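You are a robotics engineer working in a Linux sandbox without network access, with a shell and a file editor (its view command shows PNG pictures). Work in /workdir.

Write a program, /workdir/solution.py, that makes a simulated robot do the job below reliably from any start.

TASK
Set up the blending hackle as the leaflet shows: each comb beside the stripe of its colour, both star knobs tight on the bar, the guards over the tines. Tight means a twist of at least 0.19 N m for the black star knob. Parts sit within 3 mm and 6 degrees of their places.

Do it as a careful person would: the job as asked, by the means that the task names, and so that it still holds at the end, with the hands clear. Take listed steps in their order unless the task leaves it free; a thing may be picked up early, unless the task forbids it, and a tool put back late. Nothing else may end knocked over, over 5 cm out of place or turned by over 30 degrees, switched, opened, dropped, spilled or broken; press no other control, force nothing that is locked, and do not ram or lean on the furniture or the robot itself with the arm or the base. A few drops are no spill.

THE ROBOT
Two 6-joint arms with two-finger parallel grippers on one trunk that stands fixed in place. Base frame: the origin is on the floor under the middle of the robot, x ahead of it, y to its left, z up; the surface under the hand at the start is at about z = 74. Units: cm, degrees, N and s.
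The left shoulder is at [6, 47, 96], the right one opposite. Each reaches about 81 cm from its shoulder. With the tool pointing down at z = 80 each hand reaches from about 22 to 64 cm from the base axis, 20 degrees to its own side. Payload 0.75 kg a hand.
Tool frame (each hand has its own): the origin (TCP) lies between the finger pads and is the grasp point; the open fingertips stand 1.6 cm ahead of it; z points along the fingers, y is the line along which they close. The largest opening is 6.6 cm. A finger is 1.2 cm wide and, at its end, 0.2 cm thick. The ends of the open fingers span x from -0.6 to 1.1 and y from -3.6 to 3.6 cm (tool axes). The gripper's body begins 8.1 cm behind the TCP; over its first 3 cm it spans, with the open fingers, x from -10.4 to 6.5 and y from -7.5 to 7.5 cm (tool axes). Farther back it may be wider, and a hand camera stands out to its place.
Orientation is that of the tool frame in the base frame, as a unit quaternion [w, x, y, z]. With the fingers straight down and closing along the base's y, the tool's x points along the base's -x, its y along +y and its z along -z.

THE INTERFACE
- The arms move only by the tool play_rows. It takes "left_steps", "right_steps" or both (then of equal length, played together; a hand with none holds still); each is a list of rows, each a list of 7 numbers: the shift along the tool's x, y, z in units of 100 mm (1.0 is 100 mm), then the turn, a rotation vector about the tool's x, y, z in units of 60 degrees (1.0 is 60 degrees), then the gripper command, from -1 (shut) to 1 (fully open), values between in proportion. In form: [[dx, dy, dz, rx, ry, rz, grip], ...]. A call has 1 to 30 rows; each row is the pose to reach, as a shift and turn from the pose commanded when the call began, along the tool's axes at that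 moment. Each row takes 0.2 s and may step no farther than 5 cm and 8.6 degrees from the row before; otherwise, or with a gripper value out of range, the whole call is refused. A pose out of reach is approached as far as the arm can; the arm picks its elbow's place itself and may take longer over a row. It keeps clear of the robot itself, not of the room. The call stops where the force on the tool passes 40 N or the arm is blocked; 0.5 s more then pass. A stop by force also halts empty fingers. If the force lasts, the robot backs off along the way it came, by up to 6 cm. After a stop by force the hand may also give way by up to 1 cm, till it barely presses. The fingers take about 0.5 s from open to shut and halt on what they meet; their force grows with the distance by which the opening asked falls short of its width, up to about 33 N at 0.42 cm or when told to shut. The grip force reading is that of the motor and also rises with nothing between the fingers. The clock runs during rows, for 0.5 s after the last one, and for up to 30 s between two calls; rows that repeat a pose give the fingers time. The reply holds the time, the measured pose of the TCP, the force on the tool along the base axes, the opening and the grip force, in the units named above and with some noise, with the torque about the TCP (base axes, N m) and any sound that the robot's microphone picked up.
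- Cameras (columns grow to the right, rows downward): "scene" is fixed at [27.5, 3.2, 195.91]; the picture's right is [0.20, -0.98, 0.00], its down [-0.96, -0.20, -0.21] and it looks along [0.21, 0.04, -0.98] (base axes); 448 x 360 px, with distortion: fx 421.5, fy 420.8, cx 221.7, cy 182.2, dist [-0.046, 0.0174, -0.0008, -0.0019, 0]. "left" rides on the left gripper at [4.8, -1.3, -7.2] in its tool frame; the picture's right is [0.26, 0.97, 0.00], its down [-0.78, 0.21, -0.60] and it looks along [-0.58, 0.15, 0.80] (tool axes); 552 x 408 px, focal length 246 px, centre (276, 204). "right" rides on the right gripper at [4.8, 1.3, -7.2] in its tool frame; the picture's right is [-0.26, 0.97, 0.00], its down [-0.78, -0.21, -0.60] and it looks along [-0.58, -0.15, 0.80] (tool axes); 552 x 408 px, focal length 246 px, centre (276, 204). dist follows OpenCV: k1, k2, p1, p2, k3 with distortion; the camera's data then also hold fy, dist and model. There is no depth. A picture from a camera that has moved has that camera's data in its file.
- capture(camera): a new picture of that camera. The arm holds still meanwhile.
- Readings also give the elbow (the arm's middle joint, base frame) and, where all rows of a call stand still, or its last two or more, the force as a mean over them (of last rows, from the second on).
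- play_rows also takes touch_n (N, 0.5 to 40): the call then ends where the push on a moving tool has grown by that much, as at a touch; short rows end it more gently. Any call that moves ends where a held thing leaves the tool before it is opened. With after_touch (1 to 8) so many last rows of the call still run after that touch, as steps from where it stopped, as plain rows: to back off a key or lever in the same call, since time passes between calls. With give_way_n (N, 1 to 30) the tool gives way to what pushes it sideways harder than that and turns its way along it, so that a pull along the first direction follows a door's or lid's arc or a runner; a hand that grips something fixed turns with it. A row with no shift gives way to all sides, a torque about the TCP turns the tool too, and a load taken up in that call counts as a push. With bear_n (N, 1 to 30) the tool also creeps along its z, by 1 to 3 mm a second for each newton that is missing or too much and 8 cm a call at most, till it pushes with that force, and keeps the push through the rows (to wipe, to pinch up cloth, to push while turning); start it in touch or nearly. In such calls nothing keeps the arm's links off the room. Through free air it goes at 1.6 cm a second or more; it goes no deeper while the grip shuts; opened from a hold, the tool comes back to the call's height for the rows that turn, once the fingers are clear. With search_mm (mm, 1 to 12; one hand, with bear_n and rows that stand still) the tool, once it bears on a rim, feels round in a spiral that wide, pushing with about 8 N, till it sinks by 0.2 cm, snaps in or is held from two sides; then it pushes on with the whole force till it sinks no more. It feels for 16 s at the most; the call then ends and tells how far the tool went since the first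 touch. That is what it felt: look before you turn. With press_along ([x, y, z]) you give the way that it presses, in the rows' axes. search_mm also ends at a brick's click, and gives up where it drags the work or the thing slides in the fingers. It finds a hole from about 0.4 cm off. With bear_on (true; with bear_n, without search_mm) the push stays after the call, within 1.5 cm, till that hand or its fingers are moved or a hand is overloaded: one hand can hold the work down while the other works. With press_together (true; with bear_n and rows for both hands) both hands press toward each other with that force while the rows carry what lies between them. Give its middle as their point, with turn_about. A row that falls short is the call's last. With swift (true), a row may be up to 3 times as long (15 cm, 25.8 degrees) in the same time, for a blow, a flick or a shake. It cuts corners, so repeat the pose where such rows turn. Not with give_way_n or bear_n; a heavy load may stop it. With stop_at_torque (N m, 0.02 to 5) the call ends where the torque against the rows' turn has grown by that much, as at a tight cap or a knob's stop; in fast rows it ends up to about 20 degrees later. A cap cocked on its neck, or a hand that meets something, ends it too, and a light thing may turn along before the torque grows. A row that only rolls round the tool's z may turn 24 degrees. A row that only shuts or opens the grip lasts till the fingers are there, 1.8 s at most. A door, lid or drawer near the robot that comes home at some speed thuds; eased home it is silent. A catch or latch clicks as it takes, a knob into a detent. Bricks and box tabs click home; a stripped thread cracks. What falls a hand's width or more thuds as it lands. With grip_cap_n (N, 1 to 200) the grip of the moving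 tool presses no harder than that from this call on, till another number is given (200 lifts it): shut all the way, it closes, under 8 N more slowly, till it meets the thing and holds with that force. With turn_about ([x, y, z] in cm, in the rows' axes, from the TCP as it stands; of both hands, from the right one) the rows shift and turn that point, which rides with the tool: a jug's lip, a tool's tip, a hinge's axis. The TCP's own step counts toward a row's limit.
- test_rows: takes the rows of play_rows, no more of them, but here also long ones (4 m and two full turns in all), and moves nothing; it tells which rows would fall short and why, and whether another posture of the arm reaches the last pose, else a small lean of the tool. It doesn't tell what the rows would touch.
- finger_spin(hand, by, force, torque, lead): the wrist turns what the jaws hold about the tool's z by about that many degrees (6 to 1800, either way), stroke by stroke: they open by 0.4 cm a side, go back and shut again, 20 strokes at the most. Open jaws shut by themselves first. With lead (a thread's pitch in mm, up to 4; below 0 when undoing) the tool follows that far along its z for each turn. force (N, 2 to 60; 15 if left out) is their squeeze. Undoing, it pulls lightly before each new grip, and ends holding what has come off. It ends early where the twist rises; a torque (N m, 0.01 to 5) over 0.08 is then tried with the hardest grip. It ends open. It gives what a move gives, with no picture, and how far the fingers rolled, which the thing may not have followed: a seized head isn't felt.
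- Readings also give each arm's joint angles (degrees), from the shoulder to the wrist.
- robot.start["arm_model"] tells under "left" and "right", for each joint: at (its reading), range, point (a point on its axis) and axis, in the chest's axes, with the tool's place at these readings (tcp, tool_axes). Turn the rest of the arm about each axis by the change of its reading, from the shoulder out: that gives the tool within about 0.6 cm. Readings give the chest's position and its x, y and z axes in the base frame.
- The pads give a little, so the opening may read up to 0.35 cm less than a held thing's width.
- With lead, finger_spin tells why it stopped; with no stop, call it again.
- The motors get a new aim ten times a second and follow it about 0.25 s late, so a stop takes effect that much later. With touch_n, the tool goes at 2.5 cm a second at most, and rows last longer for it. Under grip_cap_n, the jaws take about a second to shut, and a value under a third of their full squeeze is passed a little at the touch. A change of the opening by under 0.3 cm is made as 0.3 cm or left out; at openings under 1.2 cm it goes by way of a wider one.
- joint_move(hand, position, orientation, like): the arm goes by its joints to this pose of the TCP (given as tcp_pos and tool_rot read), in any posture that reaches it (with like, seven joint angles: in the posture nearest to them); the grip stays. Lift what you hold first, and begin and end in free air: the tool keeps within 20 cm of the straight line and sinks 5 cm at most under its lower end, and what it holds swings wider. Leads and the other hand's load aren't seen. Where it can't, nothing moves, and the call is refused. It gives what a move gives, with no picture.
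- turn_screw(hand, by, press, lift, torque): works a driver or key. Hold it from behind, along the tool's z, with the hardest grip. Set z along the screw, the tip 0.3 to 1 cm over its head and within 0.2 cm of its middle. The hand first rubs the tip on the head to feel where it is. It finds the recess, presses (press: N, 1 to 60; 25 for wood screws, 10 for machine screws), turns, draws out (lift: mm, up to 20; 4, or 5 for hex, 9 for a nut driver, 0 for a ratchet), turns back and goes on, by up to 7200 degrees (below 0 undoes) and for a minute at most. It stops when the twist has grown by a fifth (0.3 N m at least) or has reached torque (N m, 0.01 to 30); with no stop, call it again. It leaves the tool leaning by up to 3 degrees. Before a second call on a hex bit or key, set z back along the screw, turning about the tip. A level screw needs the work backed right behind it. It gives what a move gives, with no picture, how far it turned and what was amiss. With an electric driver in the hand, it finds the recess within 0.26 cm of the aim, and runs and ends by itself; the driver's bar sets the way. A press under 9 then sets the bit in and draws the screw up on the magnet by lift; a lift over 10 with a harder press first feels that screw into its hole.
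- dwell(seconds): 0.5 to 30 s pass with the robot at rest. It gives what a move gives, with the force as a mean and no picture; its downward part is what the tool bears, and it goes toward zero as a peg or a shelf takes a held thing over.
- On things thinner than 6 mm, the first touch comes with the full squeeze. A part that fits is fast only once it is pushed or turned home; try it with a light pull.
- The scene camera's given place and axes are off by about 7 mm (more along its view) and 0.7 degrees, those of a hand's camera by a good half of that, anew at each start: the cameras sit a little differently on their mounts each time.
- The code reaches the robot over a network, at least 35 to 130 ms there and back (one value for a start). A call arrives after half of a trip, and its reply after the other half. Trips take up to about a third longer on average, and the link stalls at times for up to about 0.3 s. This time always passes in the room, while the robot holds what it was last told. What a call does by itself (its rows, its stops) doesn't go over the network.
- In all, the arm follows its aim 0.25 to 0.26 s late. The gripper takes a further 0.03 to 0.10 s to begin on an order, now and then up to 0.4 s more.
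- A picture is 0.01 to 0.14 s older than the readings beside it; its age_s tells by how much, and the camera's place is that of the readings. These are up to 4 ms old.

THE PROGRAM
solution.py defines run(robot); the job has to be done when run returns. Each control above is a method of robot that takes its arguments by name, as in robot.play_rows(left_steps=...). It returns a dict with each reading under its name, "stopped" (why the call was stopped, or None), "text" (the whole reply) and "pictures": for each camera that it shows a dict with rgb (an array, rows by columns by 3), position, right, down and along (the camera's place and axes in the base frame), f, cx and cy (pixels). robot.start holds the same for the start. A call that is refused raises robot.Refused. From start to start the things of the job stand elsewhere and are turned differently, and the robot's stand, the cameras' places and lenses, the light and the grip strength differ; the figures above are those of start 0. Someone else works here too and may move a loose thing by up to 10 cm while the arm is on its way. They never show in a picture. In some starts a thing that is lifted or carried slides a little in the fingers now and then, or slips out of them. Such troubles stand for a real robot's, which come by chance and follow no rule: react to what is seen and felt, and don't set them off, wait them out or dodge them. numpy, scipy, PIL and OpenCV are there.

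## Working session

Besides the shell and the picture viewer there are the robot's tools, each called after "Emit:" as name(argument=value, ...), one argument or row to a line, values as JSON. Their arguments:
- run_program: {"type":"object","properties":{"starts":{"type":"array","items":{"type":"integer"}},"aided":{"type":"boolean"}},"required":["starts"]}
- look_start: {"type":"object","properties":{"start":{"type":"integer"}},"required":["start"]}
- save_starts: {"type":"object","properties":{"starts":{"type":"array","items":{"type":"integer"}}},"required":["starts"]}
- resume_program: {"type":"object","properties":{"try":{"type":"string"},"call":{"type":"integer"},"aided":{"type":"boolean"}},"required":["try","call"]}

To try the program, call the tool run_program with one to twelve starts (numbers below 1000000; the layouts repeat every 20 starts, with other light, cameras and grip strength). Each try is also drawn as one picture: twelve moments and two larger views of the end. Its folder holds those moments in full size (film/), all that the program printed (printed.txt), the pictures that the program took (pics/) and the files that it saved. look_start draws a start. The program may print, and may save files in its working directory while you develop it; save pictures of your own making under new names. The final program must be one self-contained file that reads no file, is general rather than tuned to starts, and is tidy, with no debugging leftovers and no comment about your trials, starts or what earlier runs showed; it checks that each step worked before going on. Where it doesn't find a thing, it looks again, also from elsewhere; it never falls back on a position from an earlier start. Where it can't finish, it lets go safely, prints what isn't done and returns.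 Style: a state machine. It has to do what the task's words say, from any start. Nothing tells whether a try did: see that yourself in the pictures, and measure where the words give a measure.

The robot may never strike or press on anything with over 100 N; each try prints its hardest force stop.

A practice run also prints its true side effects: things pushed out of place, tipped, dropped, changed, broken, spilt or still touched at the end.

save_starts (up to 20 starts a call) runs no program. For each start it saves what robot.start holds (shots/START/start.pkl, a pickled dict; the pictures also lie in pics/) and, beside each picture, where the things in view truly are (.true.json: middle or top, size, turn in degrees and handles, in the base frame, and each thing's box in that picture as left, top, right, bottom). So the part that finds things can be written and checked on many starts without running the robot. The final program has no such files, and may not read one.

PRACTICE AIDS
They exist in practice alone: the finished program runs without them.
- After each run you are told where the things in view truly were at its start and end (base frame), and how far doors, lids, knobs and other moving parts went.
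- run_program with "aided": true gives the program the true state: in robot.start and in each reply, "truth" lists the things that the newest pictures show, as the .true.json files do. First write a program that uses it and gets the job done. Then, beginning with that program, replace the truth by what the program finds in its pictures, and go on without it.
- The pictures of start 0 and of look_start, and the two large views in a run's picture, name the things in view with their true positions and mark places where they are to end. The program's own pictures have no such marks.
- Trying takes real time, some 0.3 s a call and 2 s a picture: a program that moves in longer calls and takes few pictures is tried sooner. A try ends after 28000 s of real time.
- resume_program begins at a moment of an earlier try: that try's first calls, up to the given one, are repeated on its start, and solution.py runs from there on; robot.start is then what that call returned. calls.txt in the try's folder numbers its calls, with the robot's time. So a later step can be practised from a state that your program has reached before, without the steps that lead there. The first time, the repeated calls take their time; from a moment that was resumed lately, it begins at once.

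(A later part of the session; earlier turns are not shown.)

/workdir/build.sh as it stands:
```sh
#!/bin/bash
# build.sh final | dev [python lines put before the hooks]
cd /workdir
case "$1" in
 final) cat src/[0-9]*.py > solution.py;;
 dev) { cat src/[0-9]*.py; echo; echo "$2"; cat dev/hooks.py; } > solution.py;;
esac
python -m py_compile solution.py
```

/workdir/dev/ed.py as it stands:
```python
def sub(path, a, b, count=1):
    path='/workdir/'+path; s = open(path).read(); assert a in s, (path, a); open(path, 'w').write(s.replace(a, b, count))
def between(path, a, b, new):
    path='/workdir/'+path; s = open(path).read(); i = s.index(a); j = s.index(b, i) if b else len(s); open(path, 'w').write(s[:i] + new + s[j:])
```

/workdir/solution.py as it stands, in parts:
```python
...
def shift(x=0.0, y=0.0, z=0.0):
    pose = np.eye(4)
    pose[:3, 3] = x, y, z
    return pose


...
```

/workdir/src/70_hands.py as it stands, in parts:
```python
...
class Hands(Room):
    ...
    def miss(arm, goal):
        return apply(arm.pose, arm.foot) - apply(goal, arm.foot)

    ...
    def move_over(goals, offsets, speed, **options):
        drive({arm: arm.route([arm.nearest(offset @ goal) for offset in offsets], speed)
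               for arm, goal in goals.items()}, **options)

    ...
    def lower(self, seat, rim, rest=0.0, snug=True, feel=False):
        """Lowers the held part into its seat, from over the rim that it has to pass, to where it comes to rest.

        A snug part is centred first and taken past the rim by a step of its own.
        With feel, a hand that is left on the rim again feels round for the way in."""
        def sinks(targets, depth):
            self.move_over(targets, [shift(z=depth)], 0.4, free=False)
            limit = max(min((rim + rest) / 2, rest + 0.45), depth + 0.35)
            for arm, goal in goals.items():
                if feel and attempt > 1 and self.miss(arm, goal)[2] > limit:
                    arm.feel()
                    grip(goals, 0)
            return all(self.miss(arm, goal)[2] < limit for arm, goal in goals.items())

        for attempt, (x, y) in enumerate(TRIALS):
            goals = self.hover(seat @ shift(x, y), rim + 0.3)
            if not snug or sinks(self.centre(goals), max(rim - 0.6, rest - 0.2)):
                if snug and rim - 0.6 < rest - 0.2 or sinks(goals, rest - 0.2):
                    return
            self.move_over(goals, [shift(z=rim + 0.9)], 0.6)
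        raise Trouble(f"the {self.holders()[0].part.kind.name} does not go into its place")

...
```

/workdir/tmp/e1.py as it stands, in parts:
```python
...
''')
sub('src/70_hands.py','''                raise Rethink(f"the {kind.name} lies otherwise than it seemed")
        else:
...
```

```bash
cd /workdir && n=$(grep -n '#878 ' runs/047_start802/log.txt | head -1 | cut -d: -f1); sed -n "$((n-22)),$((n+95))p" runs/047_start802/log.txt | grep -v "see_block\|rows [12] " | cut -c1-150; grep -h "LOWER" runs/04[1-7]_*/log.txt | awk '{k=$3; for(i=1;i<=NF;i++) if($i=="attempt") a=$(i+1); c[k" "a]++} END {for (x in c) print x, c[x]}' | sort -k1,1 -k2,2n | tr '\n' ';'
```

```text
  aim #864r  MISS [0.   0.03 2.57]
    #865 t1532 r rows 3 tip [43.53 -7.28 86.21] miss [0.06 0.07 0.38] lean 16 w 1.51 F [8.8, 7.3, 2.2] 
  see_held #866r share 0.83 n 114 guard moved [0. 0. 0. 0. 0. 0.]
  aim #866r  MISS [ 0.03 -0.03  2.6 ]
    #867 t1534 r rows 4 tip [43.54 -7.23 86.19] miss [0.04 0.01 0.38] lean 19 w 1.51 F [9.0, 6.6, 3.9] 
  see_held #868r share 0.87 n 119 guard moved [-0.01  0.01 -0.21  0.19 -2.41 -0.18]
  aim #868r  MISS [ 0.06 -0.09  2.57]
    #869 t1536 r rows 4 tip [43.59 -7.09 86.18] miss [0.11 0.05 0.36] lean 21 w 1.51 F [4.6, 3.7, 3.4] 
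  see_held #870r share 0.85 n 117 guard moved [-0.   -0.   -0.34  0.18 -4.16 -0.27]
  aim #870r  MISS [0.09 0.27 2.58]
    #871 t1538 r rows 3 tip [43.55 -7.09 86.17] miss [0.05 0.27 0.36] lean 23 w 1.51 F [5.2, 5.5, 3.7] 
  centre   CENTRE 4 [-0.1  -0.    2.54]
    #877 t1544 r rows 5 tip [43.65 -7.22 85.94] miss [0.26 0.14 1.04] lean 23 w 1.53 F [-1.9, -3.0, 21.0] push [ 1.34  1.81 -6.45] twist 0.06
    #878 t1545 r rows 3 tip [43.47 -7.28 85.93] miss [-0.03  0.07 -0.48] lean 22 w 1.51 F [-7.5, -4.0, 5.5] 
  see_held #879r share 0.72 n 99 guard moved [-0.08 -0.06 -0.42  0.02 -6.21  0.65]
  aim #879r  MISS [ 0.   -0.12  2.46]
    #880 t1548 r rows 4 tip [43.64 -7.23 85.9 ] miss [ 0.18 -0.09  0.23] lean 24 w 1.51 F [5.9, 4.6, 7.4] 
  see_held #881r share 0.80 n 112 guard moved [ 0.07 -0.07 -0.43 -0.11 -7.9  -0.  ]
  aim #881r  MISS [ 0.13 -0.48  2.55]
    #882 t1549 r rows 3 tip [43.93 -6.98 85.9 ] miss [ 0.42 -0.24  0.34] lean 26 w 1.51 F [1.0, -1.8, 16.4] 
  see_held #883r share 0.71 n 107 guard moved [ 0.19 -0.06 -0.51 -0.19 -9.98 -0.63]
  aim #883r  MISS [ 0.39 -0.41  2.59]
    #884 t1551 r rows 4 tip [44.   -6.85 85.83] miss [ 0.46 -0.28  0.32] lean 29 w 1.51 F [-1.6, -4.8, 18.1] 
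  see_held #885r share 0.64 n 98 guard moved [  0.19  -0.01  -0.68  -0.51 -11.9   -1.04]
  aim #885r  MISS [ 0.48 -0.33  2.51]
    #886 t1553 r rows 3 tip [43.87 -6.79 85.85] miss [ 0.35 -0.29  0.33] lean 30 w 1.51 F [4.7, -0.2, 11.5] 
  see_held #887r share 0.66 n 98 guard moved [  0.09   0.01  -0.88   0.13 -13.23  -0.97]
  aim #887r  MISS [ 0.39 -0.21  2.45]
    #888 t1555 r rows 3 tip [43.83 -6.59 85.66] miss [ 0.35 -0.01  0.06] lean 33 w 1.51 F [1.1, -3.5, 19.3] 
    #889 t1556 r rows 3 tip [43.64 -6.57 85.61] miss [ 0.16  0.01 -0.08] lean 33 w 1.51 F [-2.4, -6.3, 17.3] 
  centre   CENTRE 4 [0.   0.   2.25]
    #894 t1561 r rows 4 tip [43.54 -6.49 85.11] miss [0.06 0.08 0.41] lean 34 w 1.51 F [3.8, -1.3, 20.8] push [ 1.26  1.44 -3.9 ] twist 0.05
    #895 t1563 r rows 4 tip [42.88 -6.54 85.13] miss [-0.6   0.03 -1.07] lean 31 w 1.51 F [2.4, 0.9, 0.9] 
  see_held #896r share 0.24 n 41 guard moved [  0.09   0.01  -0.88   0.13 -13.23  -0.97]
  aim #896r  MISS [-0.6   0.03  1.71]
    #897 t1565 r rows 3 tip [42.67 -6.51 85.16] miss [-0.81  0.06 -0.46] lean 31 w 1.51 F [-3.7, -3.0, -2.2] 
  see_held #898r share 0.29 n 48 guard moved [  0.09   0.01  -0.88   0.13 -13.23  -0.97]
  aim #898r  MISS [-0.78  0.04  1.73]
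    #899 t1566 r rows 3 tip [43.06 -6.38 85.39] miss [-0.39  0.16 -0.24] lean 31 w 1.51 F [-2.3, -2.2, -1.9] 
  see_held #900r share 0.19 n 31 guard moved [  0.09   0.01  -0.88   0.13 -13.23  -0.97]
  aim #900r  MISS [-0.4   0.19  1.97]
    #901 t1568 r rows 3 tip [43.43 -6.5  85.56] miss [-0.03  0.07 -0.06] lean 32 w 1.51 F [-3.8, -2.2, -2.0] 
  see_held #902r share 0.20 n 27 guard moved [  0.09   0.01  -0.88   0.13 -13.23  -0.97]
  aim #902r  MISS [-0.04  0.07  2.14]
  centre   CENTRE 4 [ 0.   -0.03  2.16]
    #908 t1575 r rows 4 tip [43.57 -6.58 85.08] miss [0.1  0.02 0.37] lean 32 w 1.51 F [-5.4, -4.8, 13.0] push [ 4.16  4.86 -9.19] twist 0.08
    #909 t1576 r rows 4 tip [43.21 -6.79 85.29] miss [-0.26 -0.21 -0.93] lean 31 w 1.51 F [1.2, 0.1, -5.5] 
  see_held #910r share 0.19 n 25 guard moved [  0.09   0.01  -0.88   0.13 -13.23  -0.97]
  aim #910r  MISS [-0.26 -0.11  1.87]
    #911 t1578 r rows 3 tip [43.52 -6.55 85.82] miss [0.04 0.12 0.2 ] lean 32 w 1.51 F [10.6, 6.9, -3.3] 
  see_held #912r share 0.24 n 35 guard moved [  0.09   0.01  -0.88   0.13 -13.23  -0.97]
  aim #912r  MISS [0.08 0.13 2.38]
  see_held #914r share 0.73 n 94 guard moved [0. 0. 0. 0. 0. 0.]
  aim #914r  MISS [0.02 0.28 2.74]
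    #915 t1582 r rows 3 tip [43.3  -6.78 85.19] miss [-0.11  0.09  0.03] lean 33 w 1.51 F [11.3, 6.8, -3.6] 
  see_held #916r share 0.82 n 104 guard moved [-0.05  0.04 -0.03 -0.37 -0.08 -0.06]
  aim #916r  MISS [-0.07  0.14  2.12]
  see_held #918r share 0.79 n 104 guard moved [ 0.11  0.   -0.   -0.31 -0.3  -0.32]
  aim #918r  MISS [-0.02 -0.18  2.38]
  centre   CENTRE 4 [-0.03  0.01  2.26]
    #925 t1590 r rows 4 tip [43.58 -6.59 85.1 ] miss [0.19 0.14 0.86] lean 34 w 1.51 F [0.8, -1.0, 10.9] push [ 4.06  4.53 -6.97] twist 0.02
    #926 t1592 r rows 3 tip [43.26 -6.86 85.51] miss [-0.16 -0.12 -0.23] lean 33 w 1.51 F [0.2, 0.5, -6.3] 
  see_held #927r share 0.88 n 99 guard moved [0. 0. 0. 0. 0. 0.]
  aim #927r  MISS [-0.13  0.57  2.37]
    #928 t1594 r rows 4 tip [43.35 -7.27 85.38] miss [-0.04  0.16  0.04] lean 33 w 1.51 F [10.6, 6.8, -3.4] 
  see_held #929r share 0.88 n 100 guard moved [-0.    0.01 -0.01  0.08 -0.07 -0.09]
  aim #929r  MISS [-0.04  0.24  2.24]
  see_held #931r share 0.91 n 103 guard moved [-0.03  0.03 -0.03  0.13 -0.1  -0.14]
  aim #931r  MISS [0.07 0.02 2.27]
bar 0 41;bar 1 12;bar 2 4;blue 0 196;blue 1 24;blue 2 13;blue 4 1;blue 5 1;blue 7 1;blue 10 9;guard 0 108;guard 1 1;guard 5 1;knob 0 62;knob 1 25;knob 2 24;knob 4 1;red 0 208;red 1 18;red 2 5;red 3 2;red 4 1;red 8 1;red 9 1;red 10 2;
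```

```bash
cd /workdir && python - <<'E'
import sys; sys.path.insert(0,'dev')
from ed import *
sub('src/70_hands.py','''            self.move_over(goals, [shift(z=rim + 0.9)], 0.6)
''','''            self.move_over(goals, [shift(z=rim + 0.9)], 0.6, free=False)
            if all(self.miss(*goal)[2] < rest + 0.35 for goal in goals.items()):  # it has caught in its seat after all
                self.move_over(goals, [shift(z=rest - 0.2)], 0.4, free=False)
                return
''')
E
awk 'length>120' src/*.py; cp -r src src_v13; ./build.sh dev "STOP = lambda j, s: j.setbacks > 9 or max(a.reply['clock'] for a in j.arms) > 2800"; grep -c _exp solution.py
```

```text
0
```

Emit:
run_program(
  starts=[804,808,809,811,812,813,815,816,818,819,822,837],
)

```text
start 804: the program ran to its end; ended at 1564 s after 869 calls; force stops 0; side effects: none; picture: runs/049_start804/film.png
truly, at the start (base frame, cm): hackle block middle [51.9, 5.6, 76.8], turned -14.0 degrees; fine blue comb middle [55.2, 42.9, 79.2], turned -180.0 degrees; fine blue comb middle [50.8, 35.3, 79.2], turned -119.0 degrees; fine blue comb middle [32.5, 29.4, 79.2], turned 96.0 degrees; fine blue comb middle [60.4, 24.7, 79.2], turned -18.0 degrees; coarse red comb middle [59.1, 29.9, 79.2], turned -44.0 degrees; coarse red comb middle [40.7, 40.0, 79.2], turned -163.0 degrees; coarse red comb middle [41.6, 24.5, 79.2], turned 84.0 degrees; coarse red comb middle [35.0, 35.3, 79.2], turned 89.0 degrees; clamp bar middle [52.6, -23.1, 75.9], turned 11.0 degrees; tine guard middle [49.2, -31.1, 76.6], turned -6.0 degrees; tine guard middle [43.5, -35.9, 76.5], turned 178.0 degrees; black star knob middle [34.4, -47.6, 75.3], turned -178.0 degrees; black star knob middle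 [45.5, -42.7, 75.5], turned -156.0 degrees; hackle bar tray middle [48.9, -33.6, 74.6], turned -96.0 degrees; hackle comb tray middle [46.7, 32.0, 74.6], turned -93.0 degrees
truly, at the end (base frame, cm): hackle block middle [37.5, -0.8, 76.8], turned -82.0 degrees; fine blue comb middle [39.0, 1.6, 81.0], turned 98.0 degrees; fine blue comb middle [39.5, -2.8, 81.0], turned 98.0 degrees; fine blue comb middle [40.2, -7.2, 81.0], turned 98.0 degrees; fine blue comb middle [38.3, 6.0, 81.0], turned -82.0 degrees; coarse red comb middle [34.9, 5.6, 81.0], turned -82.0 degrees; coarse red comb middle [36.2, -3.3, 81.0], turned 98.0 degrees; coarse red comb middle [35.6, 1.2, 81.0], turned 98.0 degrees; coarse red comb middle [36.8, -7.7, 81.0], turned 98.0 degrees; clamp bar middle [37.6, -0.8, 78.2], turned 98.0 degrees; tine guard middle [35.9, -1.2, 85.0], turned 98.0 degrees; tine guard middle [39.2, -0.6, 85.0], turned -82.0 degrees; black star knob middle [39.2, -12.9, 79.7], turned -47.0 degrees; black star knob middle [35.9, 11.3, 79.7], turned 150.0 degrees; hackle comb tray middle [46.7, 32.0, 74.6], turned -93.0 degrees; hackle bar tray middle [48.9, -33.6, 74.6], turned -96.0 degrees
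bar: the hands disagree on where the bar is
knob: the knob lies otherwise than it seemed
stage: the knob lies otherwise than it seemed
The hackle is set up.

start 808: the program ran to its end; ended at 1594 s after 924 calls; force stops 0; side effects: none; picture: runs/049_start808/film.png
truly, at the start (base frame, cm): hackle block middle [53.6, -5.8, 76.8], turned 3.0 degrees; fine blue comb middle [67.8, 33.2, 79.2], turned -132.0 degrees; fine blue comb middle [49.4, 28.3, 79.2], turned -177.0 degrees; fine blue comb middle [39.5, 18.9, 79.2], turned -71.0 degrees; fine blue comb middle [60.4, 20.8, 79.2], turned -140.0 degrees; coarse red comb middle [65.8, 28.8, 79.2], turned -173.0 degrees; coarse red comb middle [57.6, 32.4, 79.2], turned -45.0 degrees; coarse red comb middle [52.7, 22.8, 79.2], turned -146.0 degrees; coarse red comb middle [37.9, 31.3, 79.2], turned 80.0 degrees; clamp bar middle [53.3, -20.9, 75.9], turned -13.0 degrees; tine guard middle [56.6, -31.0, 76.6], turned -3.0 degrees; tine guard middle [56.3, -36.5, 76.6], turned -3.0 degrees; black star knob middle [42.5, -44.0, 75.5], turned -92.0 degrees; black star knob middle [50.9, -44.5, 75.5], turned -99.0 degrees; hackle bar tray middle [56.4, -33.5, 74.6], turned -93.0 degrees; hackle comb tray middle [52.8, 27.8, 74.6], turned -96.0 degrees
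truly, at the end (base frame, cm): hackle block middle [40.9, -2.1, 76.8], turned -87.0 degrees; fine blue comb middle [42.3, 4.8, 81.0], turned 93.0 degrees; fine blue comb middle [42.8, -4.3, 81.0], turned 93.0 degrees; fine blue comb middle [43.0, -8.7, 81.0], turned -87.0 degrees; fine blue comb middle [42.5, 0.2, 81.0], turned 93.0 degrees; coarse red comb middle [38.8, 4.5, 81.0], turned 93.0 degrees; coarse red comb middle [39.0, 0.1, 81.0], turned -86.0 degrees; coarse red comb middle [39.3, -4.4, 81.0], turned 93.0 degrees; coarse red comb middle [39.6, -9.0, 81.0], turned 93.0 degrees; clamp bar middle [40.9, -2.2, 78.2], turned 93.0 degrees; tine guard middle [39.2, -2.3, 85.0], turned 93.0 degrees; tine guard middle [42.6, -1.9, 85.0], turned 93.0 degrees; black star knob middle [40.2, 10.1, 79.7], turned -154.0 degrees; black star knob middle [41.6, -14.3, 79.7], turned 51.0 degrees; hackle comb tray middle [52.8, 27.8, 74.6], turned -96.0 degrees; hackle bar tray middle [56.4, -33.5, 74.6], turned -93.0 degrees
The hackle is set up.

start 809: the program ran to its end; ended at 1557 s after 822 calls; force stops 0; side effects: none; picture: runs/049_start809/film.png
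truly, at the start (base frame, cm): hackle block middle [42.4, 4.4, 76.8], turned -8.0 degrees; fine blue comb middle [57.4, 44.5, 79.2], turned 150.0 degrees; fine blue comb middle [47.4, 32.8, 79.2], turned -142.0 degrees; fine blue comb middle [29.3, 29.2, 79.2], turned 79.0 degrees; fine blue comb middle [50.3, 25.8, 79.2], turned -39.0 degrees; coarse red comb middle [53.2, 34.0, 79.2], turned 57.0 degrees; coarse red comb middle [46.4, 45.1, 79.2], turned 14.0 degrees; coarse red comb middle [35.2, 25.4, 79.2], turned -9.0 degrees; coarse red comb middle [32.4, 41.4, 79.2], turned -87.0 degrees; clamp bar middle [40.0, -25.2, 75.9], turned 0.0 degrees; tine guard middle [46.5, -32.8, 76.6], turned -2.0 degrees; tine guard middle [46.3, -38.3, 76.6], turned -2.0 degrees; black star knob middle [33.4, -44.2, 75.5], turned -69.0 degrees; black star knob middle [41.6, -42.9, 75.5], turned -32.0 degrees; hackle comb tray middle [43.9, 34.8, 74.6], turned -87.0 degrees; hackle bar tray middle [46.5, -35.3, 74.6], turned -92.0 degrees
truly, at the end (base frame, cm): hackle block middle [36.7, 4.7, 76.8], turned 67.0 degrees; fine blue comb middle [37.8, 11.6, 81.0], turned 67.0 degrees; fine blue comb middle [34.3, 3.2, 81.0], turned 67.0 degrees; fine blue comb middle [32.6, -0.9, 81.0], turned 67.0 degrees; fine blue comb middle [36.1, 7.4, 81.0], turned -113.0 degrees; coarse red comb middle [40.9, 10.2, 81.0], turned -113.0 degrees; coarse red comb middle [35.6, -2.2, 81.0], turned -113.0 degrees; clamp bar middle [36.8, 4.7, 78.2], turned 67.0 degrees; tine guard middle [35.2, 5.3, 85.0], turned 67.0 degrees; tine guard middle [38.3, 4.0, 85.0], turned 68.0 degrees; black star knob middle [41.5, 15.9, 79.7], turned 149.0 degrees; black star knob middle [32.0, -6.5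, 79.7], turned -56.0 degrees; hackle comb tray middle [43.9, 34.8, 74.6], turned -87.0 degrees; hackle bar tray middle [46.5, -35.2, 74.6], turned -92.0 degrees
choose: no guard is to be seen
The hackle is set up.

start 811: the program ran to its end; ended at 1453 s after 733 calls; force stops 0; side effects: none; picture: runs/049_start811/film.png
truly, at the start (base frame, cm): hackle block middle [41.7, -5.2, 76.8], turned -29.0 degrees; fine blue comb middle [51.2, 41.3, 79.2], turned 152.0 degrees; fine blue comb middle [41.4, 37.5, 79.2], turned 66.0 degrees; fine blue comb middle [36.9, 26.3, 79.2], turned 64.0 degrees; fine blue comb middle [51.3, 27.2, 79.2], turned 167.0 degrees; coarse red comb middle [48.5, 33.0, 79.2], turned 8.0 degrees; coarse red comb middle [38.1, 44.7, 79.2], turned 18.0 degrees; coarse red comb middle [45.5, 26.7, 79.2], turned 106.0 degrees; coarse red comb middle [31.6, 30.0, 79.2], turned -93.0 degrees; clamp bar middle [42.3, -26.5, 75.9], turned -5.0 degrees; tine guard middle [39.1, -32.5, 76.6], turned 1.0 degrees; tine guard middle [39.2, -38.0, 76.6], turned 1.0 degrees; black star knob middle [33.9, -46.0, 75.5], turned 120.0 degrees; black star knob middle [47.0, -42.4, 75.5], turned -111.0 degrees; hackle bar tray middle [39.2, -35.0, 74.6], turned -89.0 degrees; hackle comb tray middle [38.9, 35.0, 74.6], turned -83.0 degrees
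truly, at the end (base frame, cm): hackle block middle [36.8, -4.1, 76.8], turned -66.0 degrees; fine blue comb middle [37.5, -1.3, 81.0], turned 114.0 degrees; fine blue comb middle [41.2, -9.5, 81.0], turned -66.0 degrees; fine blue comb middle [39.4, -5.5, 81.0], turned 114.0 degrees; fine blue comb middle [35.5, 2.8, 81.0], turned 114.0 degrees; coarse red comb middle [32.5, 1.4, 81.0], turned -65.0 degrees; coarse red comb middle [36.2, -6.8, 81.0], turned -66.0 degrees; coarse red comb middle [34.3, -2.7, 81.0], turned 115.0 degrees; coarse red comb middle [38.0, -10.9, 81.0], turned -65.0 degrees; clamp bar middle [36.9, -4.1, 78.2], turned 115.0 degrees; tine guard middle [35.3, -4.8, 85.0], turned 114.0 degrees; tine guard middle [38.4, -3.3, 85.0], turned 114.0 degrees; black star knob middle [31.8, 7.0, 79.7], turned 130.0 degrees; black star knob middle [41.9, -15.2, 79.7], turned -98.0 degrees; hackle bar tray middle [39.2, -35.0, 74.6], turned -89.0 degrees; hackle comb tray middle [38.9, 35.0, 74.6], turned -83.0 degrees
The hackle is set up.

start 812: the program ran to its end; ended at 1439 s after 787 calls; force stops 0; side effects: none; picture: runs/049_start812/film.png
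truly, at the start (base frame, cm): hackle block middle [47.9, -4.6, 76.8], turned -148.0 degrees; fine blue comb middle [54.9, 39.2, 79.2], turned 40.0 degrees; fine blue comb middle [41.1, 27.9, 79.2], turned 21.0 degrees; fine blue comb middle [31.8, 23.3, 79.2], turned 48.0 degrees; fine blue comb middle [57.0, 25.8, 79.2], turned 136.0 degrees; coarse red comb middle [53.1, 31.3, 79.2], turned 130.0 degrees; coarse red comb middle [41.7, 36.1, 79.2], turned -118.0 degrees; coarse red comb middle [47.0, 25.2, 79.2], turned 82.0 degrees; coarse red comb middle [37.4, 34.1, 79.2], turned -94.0 degrees; clamp bar middle [41.4, -19.4, 74.6], turned -169.0 degrees; tine guard middle [47.5, -31.2, 76.6], turned -2.0 degrees; tine guard middle [44.5, -41.7, 76.6], turned -5.0 degrees; black star knob middle [29.5, -42.8, 75.5], turned 72.0 degrees; black star knob middle [35.3, -45.2, 75.5], turned -169.0 degrees; hackle comb tray middle [44.3, 29.3, 74.6], turned -90.0 degrees; hackle bar tray middle [44.7, -38.7, 74.6], turned -95.0 degrees
truly, at the end (base frame, cm): hackle block middle [37.5, -1.1, 76.8], turned -104.0 degrees; fine blue comb middle [39.7, 0.7, 81.0], turned -104.0 degrees; fine blue comb middle [38.6, -3.7, 81.0], turned -104.0 degrees; fine blue comb middle [37.5, -8.0, 81.0], turned 76.0 degrees; fine blue comb middle [40.8, 5.0, 81.0], turned 76.0 degrees; coarse red comb middle [37.5, 5.9, 81.0], turned 76.0 degrees; coarse red comb middle [35.3, -2.8, 81.0], turned 76.0 degrees; coarse red comb middle [36.4, 1.5, 81.0], turned 76.0 degrees; coarse red comb middle [34.2, -7.2, 81.0], turned -104.0 degrees; clamp bar middle [37.5, -1.0, 78.2], turned -104.0 degrees; tine guard middle [35.8, -0.8, 85.0], turned 76.0 degrees; tine guard middle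 [39.2, -1.4, 85.0], turned 76.0 degrees; black star knob middle [40.4, 10.8, 79.7], turned 5.0 degrees; black star knob middle [34.6, -12.9, 79.7], turned 164.0 degrees; hackle bar tray middle [44.7, -38.7, 74.6], turned -95.0 degrees; hackle comb tray middle [44.3, 29.3, 74.6], turned -90.0 degrees
stage: the knob lies otherwise than it seemed
stage: the knob lies otherwise than it seemed
The hackle is set up.

start 813: the program ran to its end; ended at 1547 s after 823 calls; force stops 0; side effects: none; picture: runs/049_start813/film.png
truly, at the start (base frame, cm): hackle block middle [48.4, -13.9, 76.8], turned -178.0 degrees; fine blue comb middle [63.2, 37.5, 79.2], turned -172.0 degrees; fine blue comb middle [47.4, 31.0, 79.2], turned 32.0 degrees; fine blue comb middle [44.1, 21.2, 79.2], turned -19.0 degrees; fine blue comb middle [64.4, 24.2, 79.2], turned 74.0 degrees; coarse red comb middle [56.4, 25.5, 79.2], turned 159.0 degrees; coarse red comb middle [51.5, 36.8, 79.2], turned 100.0 degrees; coarse red comb middle [54.7, 18.9, 79.2], turned 67.0 degrees; coarse red comb middle [40.5, 29.7, 79.2], turned 16.0 degrees; clamp bar middle [45.2, -24.1, 75.9], turned -178.0 degrees; tine guard middle [48.1, -33.0, 76.6], turned 5.0 degrees; tine guard middle [48.6, -38.5, 76.6], turned 5.0 degrees; black star knob middle [43.4, -50.5, 75.1], turned -56.0 degrees; black star knob middle [57.4, -41.8, 75.5], turned 143.0 degrees; hackle comb tray middle [49.4, 26.4, 74.6], turned -87.0 degrees; hackle bar tray middle [48.4, -35.5, 74.6], turned -85.0 degrees
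truly, at the end (base frame, cm): hackle block middle [37.3, -5.2, 76.8], turned 106.0 degrees; fine blue comb middle [35.0, -3.6, 81.0], turned 106.0 degrees; fine blue comb middle [37.5, -12.2, 81.0], turned -74.0 degrees; fine blue comb middle [36.2, -7.9, 81.0], turned -74.0 degrees; fine blue comb middle [33.7, 0.7, 81.0], turned 106.0 degrees; coarse red comb middle [38.2, -2.6, 81.0], turned 106.0 degrees; coarse red comb middle [39.5, -7.0, 81.0], turned 106.0 degrees; coarse red comb middle [37.0, 1.7, 81.0], turned 106.0 degrees; coarse red comb middle [40.8, -11.3, 81.0], turned -74.0 degrees; clamp bar middle [37.4, -5.3, 78.2], turned -74.0 degrees; tine guard middle [35.6, -5.8, 85.0], turned 106.0 degrees; tine guard middle [38.9, -4.8, 85.0], turned 107.0 degrees; black star knob middle [40.7, -17.0, 79.7], turned -62.0 degrees; black star knob middle [33.9, 6.5, 79.7], turned -38.0 degrees; hackle bar tray middle [48.4, -35.9, 74.6], turned -85.0 degrees; hackle comb tray middle [49.4, 26.4, 74.6], turned -87.0 degrees
knob: the knob lies otherwise than it seemed
choose: no guard is to be seen
The hackle is set up.

start 815: the program ran to its end; ended at 1426 s after 796 calls; force stops 0; side effects: none; picture: runs/049_start815/film.png
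truly, at the start (base frame, cm): hackle block middle [42.0, -11.7, 76.8], turned -15.0 degrees; fine blue comb middle [57.1, 32.7, 79.2], turned -27.0 degrees; fine blue comb middle [45.8, 29.6, 79.2], turned 137.0 degrees; fine blue comb middle [33.0, 20.6, 79.2], turned 154.0 degrees; fine blue comb middle [56.0, 22.5, 79.2], turned 123.0 degrees; coarse red comb middle [51.3, 25.2, 79.2], turned 68.0 degrees; coarse red comb middle [41.8, 39.7, 79.2], turned -39.0 degrees; coarse red comb middle [44.5, 19.5, 79.2], turned -85.0 degrees; coarse red comb middle [34.0, 28.8, 79.2], turned -26.0 degrees; clamp bar middle [39.9, -28.6, 75.9], turned 15.0 degrees; tine guard middle [45.4, -35.7, 76.6], turned 1.0 degrees; tine guard middle [50.9, -40.5, 76.5], turned -8.0 degrees; black star knob middle [31.6, -47.3, 75.5], turned 153.0 degrees; black star knob middle [47.1, -47.9, 75.5], turned -91.0 degrees; hackle bar tray middle [45.5, -38.2, 74.6], turned -89.0 degrees; hackle comb tray middle [43.3, 30.1, 74.6], turned -99.0 degrees
truly, at the end (base frame, cm): hackle block middle [37.6, -4.1, 76.8], turned -69.0 degrees; fine blue comb middle [41.6, -9.8, 81.0], turned 110.0 degrees; coarse red comb middle [33.6, 1.6, 81.0], turned 110.0 degrees; coarse red comb middle [38.4, -11.0, 81.0], turned -69.0 degrees; coarse red comb middle [35.2, -2.6, 81.0], turned -69.0 degrees; coarse red comb middle [36.8, -6.8, 81.0], turned -69.0 degrees; clamp bar middle [37.7, -4.2, 78.2], turned 110.0 degrees; tine guard middle [39.2, -3.5, 85.0], turned 110.0 degrees; tine guard middle [36.0, -4.7, 85.0], turned 110.0 degrees; black star knob middle [33.3, 7.3, 79.7], turned -150.0 degrees; black star knob middle [41.9, -15.5, 79.7], turned 20.0 degrees; hackle comb tray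 middle [43.3, 30.1, 74.6], turned -99.0 degrees; hackle bar tray middle [45.5, -38.2, 74.6], turned -89.0 degrees
The hackle is set up.

start 816: the program ran to its end; ended at 1561 s after 822 calls; force stops 0; side effects: none; picture: runs/049_start816/film.png
truly, at the start (base frame, cm): hackle block middle [47.6, 3.4, 76.8], turned 15.0 degrees; fine blue comb middle [60.6, 39.8, 79.2], turned 145.0 degrees; fine blue comb middle [45.3, 35.5, 79.2], turned 175.0 degrees; fine blue comb middle [42.0, 26.2, 79.2], turned 111.0 degrees; fine blue comb middle [57.9, 27.1, 79.2], turned 159.0 degrees; coarse red comb middle [56.6, 33.3, 79.2], turned -99.0 degrees; coarse red comb middle [54.1, 38.5, 79.2], turned -1.0 degrees; coarse red comb middle [49.9, 24.5, 79.2], turned 166.0 degrees; coarse red comb middle [33.9, 34.9, 79.2], turned 129.0 degrees; clamp bar middle [46.4, -21.6, 75.9], turned 7.0 degrees; tine guard middle [48.8, -27.6, 76.6], turned 5.0 degrees; tine guard middle [47.7, -33.0, 76.6], turned 7.0 degrees; black star knob middle [33.1, -43.0, 75.5], turned -5.0 degrees; black star knob middle [50.2, -40.4, 75.5], turned 45.0 degrees; hackle comb tray middle [47.7, 34.4, 74.6], turned -97.0 degrees; hackle bar tray middle [47.4, -30.0, 74.6], turned -83.0 degrees
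truly, at the end (base frame, cm): hackle block middle [38.2, 1.6, 76.8], turned 77.0 degrees; fine blue comb middle [37.1, 4.2, 81.0], turned 78.0 degrees; fine blue comb middle [35.0, -4.5, 81.0], turned 77.0 degrees; fine blue comb middle [36.1, -0.2, 81.0], turned 77.0 degrees; fine blue comb middle [38.1, 8.6, 81.0], turned 77.0 degrees; coarse red comb middle [41.4, 7.8, 81.0], turned -103.0 degrees; coarse red comb middle [39.3, -0.9, 81.0], turned -103.0 degrees; coarse red comb middle [38.4, -5.3, 81.0], turned 77.0 degrees; clamp bar middle [38.2, 1.6, 78.2], turned 78.0 degrees; tine guard middle [39.9, 1.2, 85.0], turned 77.0 degrees; tine guard middle [36.6, 2.0, 85.0], turned 77.0 degrees; black star knob middle [40.9, 13.5, 79.7], turned 130.0 degrees; black star knob middle [35.5, -10.3, 79.7], turned 173.0 degrees; hackle bar tray middle [47.3, -30.1, 74.6], turned -84.0 degrees; hackle comb tray middle [47.7, 34.4, 74.6], turned -97.0 degrees
The hackle is set up.

start 818: the program ran to its end; ended at 1718 s after 971 calls; force stops 1, the hardest at 40 N; side effects: none; picture: runs/049_start818/film.png
truly, at the start (base frame, cm): hackle block middle [51.3, 4.1, 76.8], turned -21.0 degrees; fine blue comb middle [66.6, 39.7, 79.2], turned 105.0 degrees; fine blue comb middle [53.3, 31.9, 79.2], turned -90.0 degrees; fine blue comb middle [58.5, 23.5, 79.2], turned 96.0 degrees; coarse red comb middle [59.9, 28.9, 79.2], turned 2.0 degrees; coarse red comb middle [56.3, 37.3, 79.2], turned 69.0 degrees; coarse red comb middle [53.2, 24.4, 79.2], turned -92.0 degrees; clamp bar middle [53.2, -24.0, 75.9], turned 0.0 degrees; tine guard middle [53.2, -30.0, 76.6], turned 0.0 degrees; tine guard middle [57.3, -35.8, 76.4],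 turned 163.0 degrees; black star knob middle [39.1, -37.4, 75.5], turned 66.0 degrees; hackle bar tray middle [53.2, -32.5, 74.6], turned -90.0 degrees
truly, at the end (base frame, cm): hackle block middle [40.2, -2.4, 76.8], turned -87.0 degrees; fine blue comb middle [41.5, 4.5, 81.0], turned 94.0 degrees; fine blue comb middle [42.4, -9.1, 81.0], turned 93.0 degrees; fine blue comb middle [42.1, -4.5, 81.0], turned 94.0 degrees; coarse red comb middle [38.2, 4.2, 81.0], turned -87.0 degrees; coarse red comb middle [38.7, -4.7, 81.0], turned -87.0 degrees; coarse red comb middle [38.4, -0.3, 81.0], turned -87.0 degrees; coarse red comb middle [38.9, -9.2, 81.0], turned 94.0 degrees; clamp bar middle [40.2, -2.5, 78.2], turned 93.0 degrees; tine guard middle [41.9, -2.4, 85.0], turned 94.0 degrees; tine guard middle [38.5, -2.5, 85.0], turned -87.0 degrees; black star knob middle [39.5, 9.8, 79.7], turned 15.0 degrees; black star knob middle [41.0, -14.6, 79.7], turned 122.0 degrees; hackle comb tray middle [53.3, 31.9, 74.6], turned -91.0 degrees; hackle bar tray middle [53.2, -32.5, 74.6], turned -90.0 degrees
The hackle is set up.

start 819: the program ran to its end; ended at 1459 s after 828 calls; force stops 0; side effects: none; picture: runs/049_start819/film.png
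truly, at the start (base frame, cm): hackle block middle [47.0, -6.4, 76.8], turned -155.0 degrees; fine blue comb middle [62.7, 39.8, 79.2], turned -36.0 degrees; fine blue comb middle [52.3, 33.5, 79.2], turned 171.0 degrees; fine blue comb middle [34.4, 23.5, 79.2], turned 153.0 degrees; fine blue comb middle [61.8, 22.0, 79.2], turned 59.0 degrees; coarse red comb middle [61.5, 33.0, 79.2], turned 173.0 degrees; coarse red comb middle [53.0, 38.1, 79.2], turned -121.0 degrees; coarse red comb middle [50.6, 27.3, 79.2], turned 14.0 degrees; coarse red comb middle [33.8, 30.0, 79.2], turned -42.0 degrees; clamp bar middle [57.3, -26.4, 75.9], turned -175.0 degrees; tine guard middle [51.0, -31.4, 76.6], turned 4.0 degrees; tine guard middle [51.4, -36.9, 76.6], turned 4.0 degrees; black star knob middle [47.2, -44.8, 75.5], turned -19.0 degrees; black star knob middle [58.7, -44.4, 75.5], turned 112.0 degrees; hackle bar tray middle [51.2, -33.9, 74.6], turned -86.0 degrees
truly, at the end (base frame, cm): hackle block middle [37.4, 0.2, 76.8], turned -105.0 degrees; fine blue comb middle [39.7, 2.0, 81.0], turned -105.0 degrees; fine blue comb middle [38.5, -2.4, 81.0], turned 75.0 degrees; fine blue comb middle [37.4, -6.8, 81.0], turned 75.0 degrees; fine blue comb middle [40.8, 6.2, 81.0], turned 75.0 degrees; coarse red comb middle [37.5, 7.2, 81.0], turned 75.0 degrees; coarse red comb middle [35.2, -1.5, 81.0], turned 75.0 degrees; coarse red comb middle [36.4, 2.9, 81.0], turned -105.0 degrees; coarse red comb middle [34.1, -5.9, 81.0], turned -105.0 degrees; clamp bar middle [37.5, 0.3, 78.2], turned -105.0 degrees; tine guard middle [35.8, 0.6, 85.0], turned 75.0 degrees; tine guard middle [39.1, -0.3, 85.0], turned 75.0 degrees; black star knob middle [40.5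, 12.0, 79.7], turned -60.0 degrees; black star knob middle [34.3, -11.6, 79.7], turned -103.0 degrees; hackle comb tray middle [48.1, 32.6, 74.6], turned -93.0 degrees; hackle bar tray middle [51.2, -33.9, 74.6], turned -86.0 degrees
tighten: the knob is not tight yet
The hackle is set up.

start 822: the program ran to its end; ended at 1608 s after 888 calls; force stops 1, the hardest at 40 N; side effects: none; picture: runs/049_start822/film.png
truly, at the start (base frame, cm): hackle block middle [54.4, 2.8, 76.8], turned -165.0 degrees; fine blue comb middle [63.6, 38.5, 79.2], turned 171.0 degrees; fine blue comb middle [57.7, 26.6, 79.2], turned 125.0 degrees; fine blue comb middle [50.0, 18.6, 79.2], turned -3.0 degrees; fine blue comb middle [67.4, 18.6, 79.2], turned -82.0 degrees; coarse red comb middle [64.0, 27.6, 79.2], turned -92.0 degrees; coarse red comb middle [55.6, 34.9, 79.2], turned -170.0 degrees; coarse red comb middle [62.6, 19.5, 79.2], turned -12.0 degrees; coarse red comb middle [50.6, 29.8, 79.2], turned -21.0 degrees; clamp bar middle [57.0, -26.8, 75.9], turned -13.0 degrees; tine guard middle [62.7, -32.0, 76.5], turned 170.0 degrees; tine guard middle [54.4, -38.0, 76.6], turned -13.0 degrees; black star knob middle [40.4, -39.8, 75.5], turned -103.0 degrees; black star knob middle [58.0, -43.8, 75.5], turned -23.0 degrees; hackle bar tray middle [55.1, -35.1, 74.6], turned -103.0 degrees
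truly, at the end (base frame, cm): hackle block middle [40.4, -2.6, 76.8], turned -86.0 degrees; fine blue comb middle [42.5, -9.3, 81.0], turned -86.0 degrees; fine blue comb middle [41.7, 4.2, 81.0], turned -86.0 degrees; coarse red comb middle [38.5, -0.4, 81.0], turned -86.0 degrees; coarse red comb middle [38.9, -5.0, 81.0], turned 94.0 degrees; coarse red comb middle [38.2, 4.0, 81.0], turned -86.0 degrees; coarse red comb middle [39.1, -9.4, 81.0], turned -86.0 degrees; clamp bar middle [40.4, -2.5, 78.2], turned 94.0 degrees; tine guard middle [38.7, -2.7, 85.0], turned -86.0 degrees; tine guard middle [42.1, -2.5, 85.0], turned 93.0 degrees; black star knob middle [39.6, 9.6, 79.7], turned -95.0 degrees; black star knob middle [41.2, -14.8, 79.7], turned 45.0 degrees; hackle comb tray middle [53.2, 26.9, 74.6], turned -87.0 degrees; hackle bar tray middle [55.1, -35.1, 74.6], turned -103.0 degrees
stage: the knob lies otherwise than it seemed
stage: the knob lies otherwise than it seemed
comb: the blue comb is not seen in the fingers
The hackle is set up.

start 837: the program ran to its end; ended at 1467 s after 838 calls; force stops 0; side effects: none; picture: runs/049_start837/film.png
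truly, at the start (base frame, cm): hackle block middle [53.4, -10.8, 76.8], turned 49.0 degrees; fine blue comb middle [68.4, 33.2, 79.2], turned -82.0 degrees; fine blue comb middle [53.4, 26.2, 79.2], turned -86.0 degrees; fine blue comb middle [50.4, 19.3, 79.2], turned -108.0 degrees; fine blue comb middle [66.4, 22.8, 79.2], turned -58.0 degrees; coarse red comb middle [60.0, 27.2, 79.2], turned 115.0 degrees; coarse red comb middle [56.9, 33.6, 79.2], turned 14.0 degrees; coarse red comb middle [57.2, 18.2, 79.2], turned -86.0 degrees; coarse red comb middle [47.7, 28.5, 79.2], turned 66.0 degrees; clamp bar middle [57.5, -35.4, 75.9], turned 178.0 degrees; tine guard middle [54.3, -42.5, 76.6], turned -11.0 degrees; tine guard middle [49.3, -46.8, 76.4], turned -23.0 degrees; black star knob middle [36.9, -50.8, 75.5], turned 19.0 degrees; black star knob middle [54.5, -55.1, 75.5], turned -160.0 degrees
truly, at the end (base frame, cm): hackle block middle [39.8, -3.7, 76.8], turned 92.0 degrees; fine blue comb middle [38.0, -1.6, 81.0], turned -88.0 degrees; fine blue comb middle [38.3, -10.5, 81.0], turned -89.0 degrees; fine blue comb middle [38.2, -6.1, 81.0], turned -89.0 degrees; fine blue comb middle [38.0, 2.9, 81.0], turned -88.0 degrees; coarse red comb middle [41.6, -5.9, 81.0], turned -88.0 degrees; coarse red comb middle [41.3, 3.0, 81.0], turned -89.0 degrees; coarse red comb middle [41.7, -10.5, 81.0], turned 92.0 degrees; clamp bar middle [39.8, -3.8, 78.2], turned -89.0 degrees; tine guard middle [38.1, -3.8, 85.0], turned 91.0 degrees; tine guard middle [41.5, -3.8, 85.0], turned 92.0 degrees; black star knob middle [39.5, 8.5, 79.7], turned -38.0 degrees; black star knob middle [40.1, -15.9, 79.7], turned -25.0 degrees; hackle comb tray middle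 [53.7, 26.2, 74.6], turned -87.0 degrees; hackle bar tray middle [53.8, -44.9, 74.6], turned -101.0 degrees
The hackle is set up.
```

```bash
cd /workdir; for d in runs/049_*; do echo "$(basename $d): [$(grep -o "STOP.*stop_at_torque': [0-9.]*" $d/log.txt | grep -o '[0-9.]*$' | cut -c1-4 | tr '\n' ' ')] $(grep 'ASKEW' $d/log.txt | tail -1 | sed 's/array//g; s/  */ /g' | cut -c15-110)"; done; for s in 809 813; do echo "## $s"; grep -A9 "guard edge" runs/049_start$s/log.txt | head -24 | sed 's/  */ /g' | tr '\n' ';' | cut -c1-900; echo; done
```

```text
049_start804: [0.3 0.3 0.3 0.3 0.3 ]  [(([0.01, 1.67]), -2.1, 2), (([ 0.03, -1.65]), -0.0, 2)]
049_start808: [0.3 0.3 0.3 0.3 0.3 ]  [(([-0.18, 1.78]), 2.1, 2), (([ 0.02, -1.64]), 0.1, 0)]
049_start809: [0.3 0.3 0.28 0.25 ]  [(([-0.13, -1.71]), 0.1, 0), (([-0.08, 1.61]), -1.4, 0)]
049_start811: [0.3 0.3 0.3 0.3 ]  [(([-0.03, 1.73]), 1.1, 0), (([-0.03, -1.74]), -1.1, 1)]
049_start812: [0.3 0.3 0.3 0.3 0.3 ]  [(([-0.09, 1.73]), 1.6, 0), (([ 0.07, -1.74]), -2.6, 0)]
049_start813: [0.3 0.3 0.3 0.3 0.3 0.3 ]  [(([ 0.07, -1.78]), -2.0, 0), (([-0. , 1.67]), -0.8, 1)]
049_start815: [0.3 0.3 0.3 0.3 0.3 ]  [(([-0.01, 1.71]), -1.1, 1), (([-0.03, -1.64]), 2.1, 0)]
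049_start816: [0.3 0.3 0.3 0.3 0.3 0.3 ]  [(([-0.07, -1.83]), -3.4, 2), (([-0.12, 1.63]), -0.4, 0)]
049_start818: [0.28 0.27 0.3 0.3 0.3 ]  [(([0.04, 1.8 ]), 1.2, 0), (([-0.06, -1.62]), 1.6, 6)]
049_start819: [0.3 0.3 0.3 0.3 0.3 0.3 0.3 ]  [(([-0.02, 1.81]), 3.0, 1), (([ 0.08, -1.63]), 0.5, 1)]
049_start822: [0.3 0.3 0.27 0.3 0.3 0.3 ]  [(([-0.04, 1.81]), 3.4, 0), (([ 0.02, -1.64]), -0.3, 0)]
049_start837: [0.3 0.3 0.3 0.3 0.3 0.3 ]  [(([ 0.01, -1.71]), -1.5, 1), (([0.02, 1.7 ]), 0.2, 0)]
## 809
 spot share 0.00 n 88 guard edge 22.6 ; [ 46.65 -38.49 78.17] yaw 179 tilt 4 0.96 110; [44.54 -2.15 79.18] yaw 171 tilt 6 0.84 78; [ 46.83 -33.06 78.04] yaw 178 tilt 4 0.82 88; [35.49 -0.08 77.84] yaw 171 tilt 1 0.00 35; [ 35.69 -27.13 77.88] yaw 179 tilt 0 0.00 22; [49.02 47.48 77.9 ] yaw 3 tilt 2 0.00 88; -> 1; spot_fallen share 0.36 n 46 ; guard [40.21 -6.53 88.57] yaw 172 tilt 4 support 0.54;--; spot share 0.00 n 45 guard edge 22.6 ; [ 46.58 -32.72 77.76] yaw 178 tilt 7 0.99 90; [ 39.98 -32.44 77.58] yaw 178 tilt 7 0.64 58; [ 38.35 -35.14 77.68] yaw 88 tilt 2 0.46 24; [ 31.8 -24.36 78.46] yaw 88 tilt 1 0.71 10; [ 51.27 -47.64 78.02] yaw 178 tilt 0 0.64 83; [ 62.25 -39.25 77.73] yaw 88 tilt 9 0.00 45; -> 1;=== CHOOSE #777 t1476 real 2273; askew ASKEW 0 [(array([-0.14, -1.73]), 0.1, 0)];

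## 813
 spot share 0.00 n 59 guard edge 27.1 ; [ 48.34 -38.27 78.15] yaw 6 tilt 2 0.98 108; [53.78 39.78 77.69] yaw 3 tilt 4 0.52 54; [ 44.87 -24.82 77.94] yaw 2 tilt 0 0.00 69; [43.05 39.63 77.61] yaw 3 tilt 1 0.61 71; [ 37.99 -24.95 77.77] yaw 1 tilt 0 0.00 59; [36.86 57.31 77.87] yaw 0 tilt 1 0.44 43; -> 1; spot_fallen share 0.40 n 49 ; guard on its side [ 48.86 -43.06 90.83] yaw 5 tilt 8 support 0.46 guesses [(55.0, 40.0, 3), (45.0, -25.0, 3), (46.0, 40.0, 3), (47.0, -37.0, 6), (36.0, -25.0, 0), (37.0, 57.0, 0)];--; spot share 0.63 n 32 guard edge 27.1 ; [38.58 56.08 77.48] yaw 0 tilt 0 0.63 32; [ 47.65 -33.46 78.62] yaw 5 tilt 3 0.93 103; [52.31 40.14 77.49] yaw 2 tilt 1 0.57 69; [46.3 39.96 77.77] yaw 3 tilt 1 0.62 77; [32.03 29.19 77.77] yaw 93 tilt 9 0.65 57; [32.39 21.49 77.78] yaw 93 tilt 8 0.61 50; -> 1;=== CHOOSE #767 t1469 real 2147; askew ASKEW 0 [(array([ 0.04, -1.72]), -1.7, 0)]
```

```bash
cd /workdir && n=$(grep -n '!!! comb' runs/049_start822/log.txt | head -1 | cut -d: -f1); sed -n "$((n-14)),$((n+7))p" runs/049_start822/log.txt | grep -v see_block | cut -c1-150; echo; n=$(grep -n '!!! tighten' runs/049_start819/log.txt | head -1 | cut -d: -f1); sed -n "$((n-10)),$((n+1))p" runs/049_start819/log.txt | grep -v see_block | cut -c1-160
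```

```text
    #156 t273 l rows 5 tip [41.64 -9.28 86.  ] miss [-0.05  0.02 -0.22] lean 30 w 1.55 F [0.2, -0.9, -5.7] 
    #157 t275 l rows 6 tip [41.66 -6.22 88.46] miss [ 0.09 -0.08  0.1 ] lean 19 w 6.59 F [-4.0, 3.0, 0.0] 
  seated #158l share 1.00 n 63 CONFIRM blue comb True shares [1.] views 1 [ 0.02  0.03  0.01  0.08 -0.04  0.05]
=== CHOOSE #158 t275 real 338
  askew   
=== COMB #158 t275 real 338
    #159 t279 l rows 15 tip [56.15 27.86 85.72] miss [0.04 0.15 0.25] lean 17 w 4.0 F [2.1, 0.1, 3.4] 
  sight #160l share 0.97 n 60 blue comb [56.92 26.68 80.93] yaw 125 tilt 1 off [ 0.   -0.05 -0.28  0.44  0.68 -0.9 ]
    #161 grip l 1.6 -> 1.58 0.1
    #162 t282 l rows 7 tip [56.85 26.63 80.94] miss [-0.07 -0.06  0.05] lean 18 w 1.58 F [-0.7, -0.1, 3.7] 
    #163 grip l 0.0 -> 0.14 26.0
    #164 t285 l rows 5 tip [56.69 26.56 83.43] miss [-0.14 -0.03 -0.47] lean 18 w 0.14 F [0.7, 0.2, -6.6] 
  see_held #165l share 0.31 n 26 blue comb moved [0. 0. 0. 0. 0. 0.]
!!! comb: the blue comb is not seen in the fingers
=== RECOVER #165 t285 real 348
    #166 t289 l rows 13 tip [57.54 26.27 83.41] miss [ 0.6  -0.39  1.01] lean 19 w 0.14 F [7.4, -3.3, 9.4] 
  see_held #167l share 0.28 n 23 blue comb moved [0. 0. 0. 0. 0. 0.]
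    #168 grip l 1.6 -> 1.51 0.1
    #169 t293 l rows 5 tip [56.95 26.69 85.82] miss [-0.58  0.43 -1.11] lean 18 w 1.51 F [0.5, 0.8, -6.1] 
=== SURVEY #169 t293 real 357
    #170 t296 l rows 14 tip [ 28.95  34.68 106.16] miss [-0.05 -0.32  0.16] lean 11 w 1.51 F [5.7, -4.3, 3.1] 

  fit_seated #486l  KNOB 0.92 103 z 0.09
    #487 t850 l rows 3 tip [40.4  11.97 79.8 ] miss [-0.07 -0.05 -0.13] lean 12 w 3.46 F [7.0, -9.3, -4.5] 
    #488 grip l 0.0 -> 2.52 26.9
#489 STOP play_rows {'stop_at_torque': 0.3} clock: 858.5
    #489 t858 l rows 32 tip [41.63 13.34 79.84] miss [ 1.16  1.32 -0.09] lean 11 w 0.0 F [-2.4, 1.4, -1.4] push [ 0. -0. -0.] twist 0.01
    #490 grip l 0.0 -> 0.0 21.7
    #491 t861 l rows 5 tip [41.59 13.32 82.4 ] miss [-0.04 -0.01 -0.46] lean 12 w 0.0 F [1.2, -1.5, -5.0] 
    #492 grip l 3.9 -> 3.9 0.0
  tighten #486l share 0.92 n 103 TIGHT height 0.11
!!! tighten: the knob is not tight yet
=== CHOOSE #492 t862 real 1183
```

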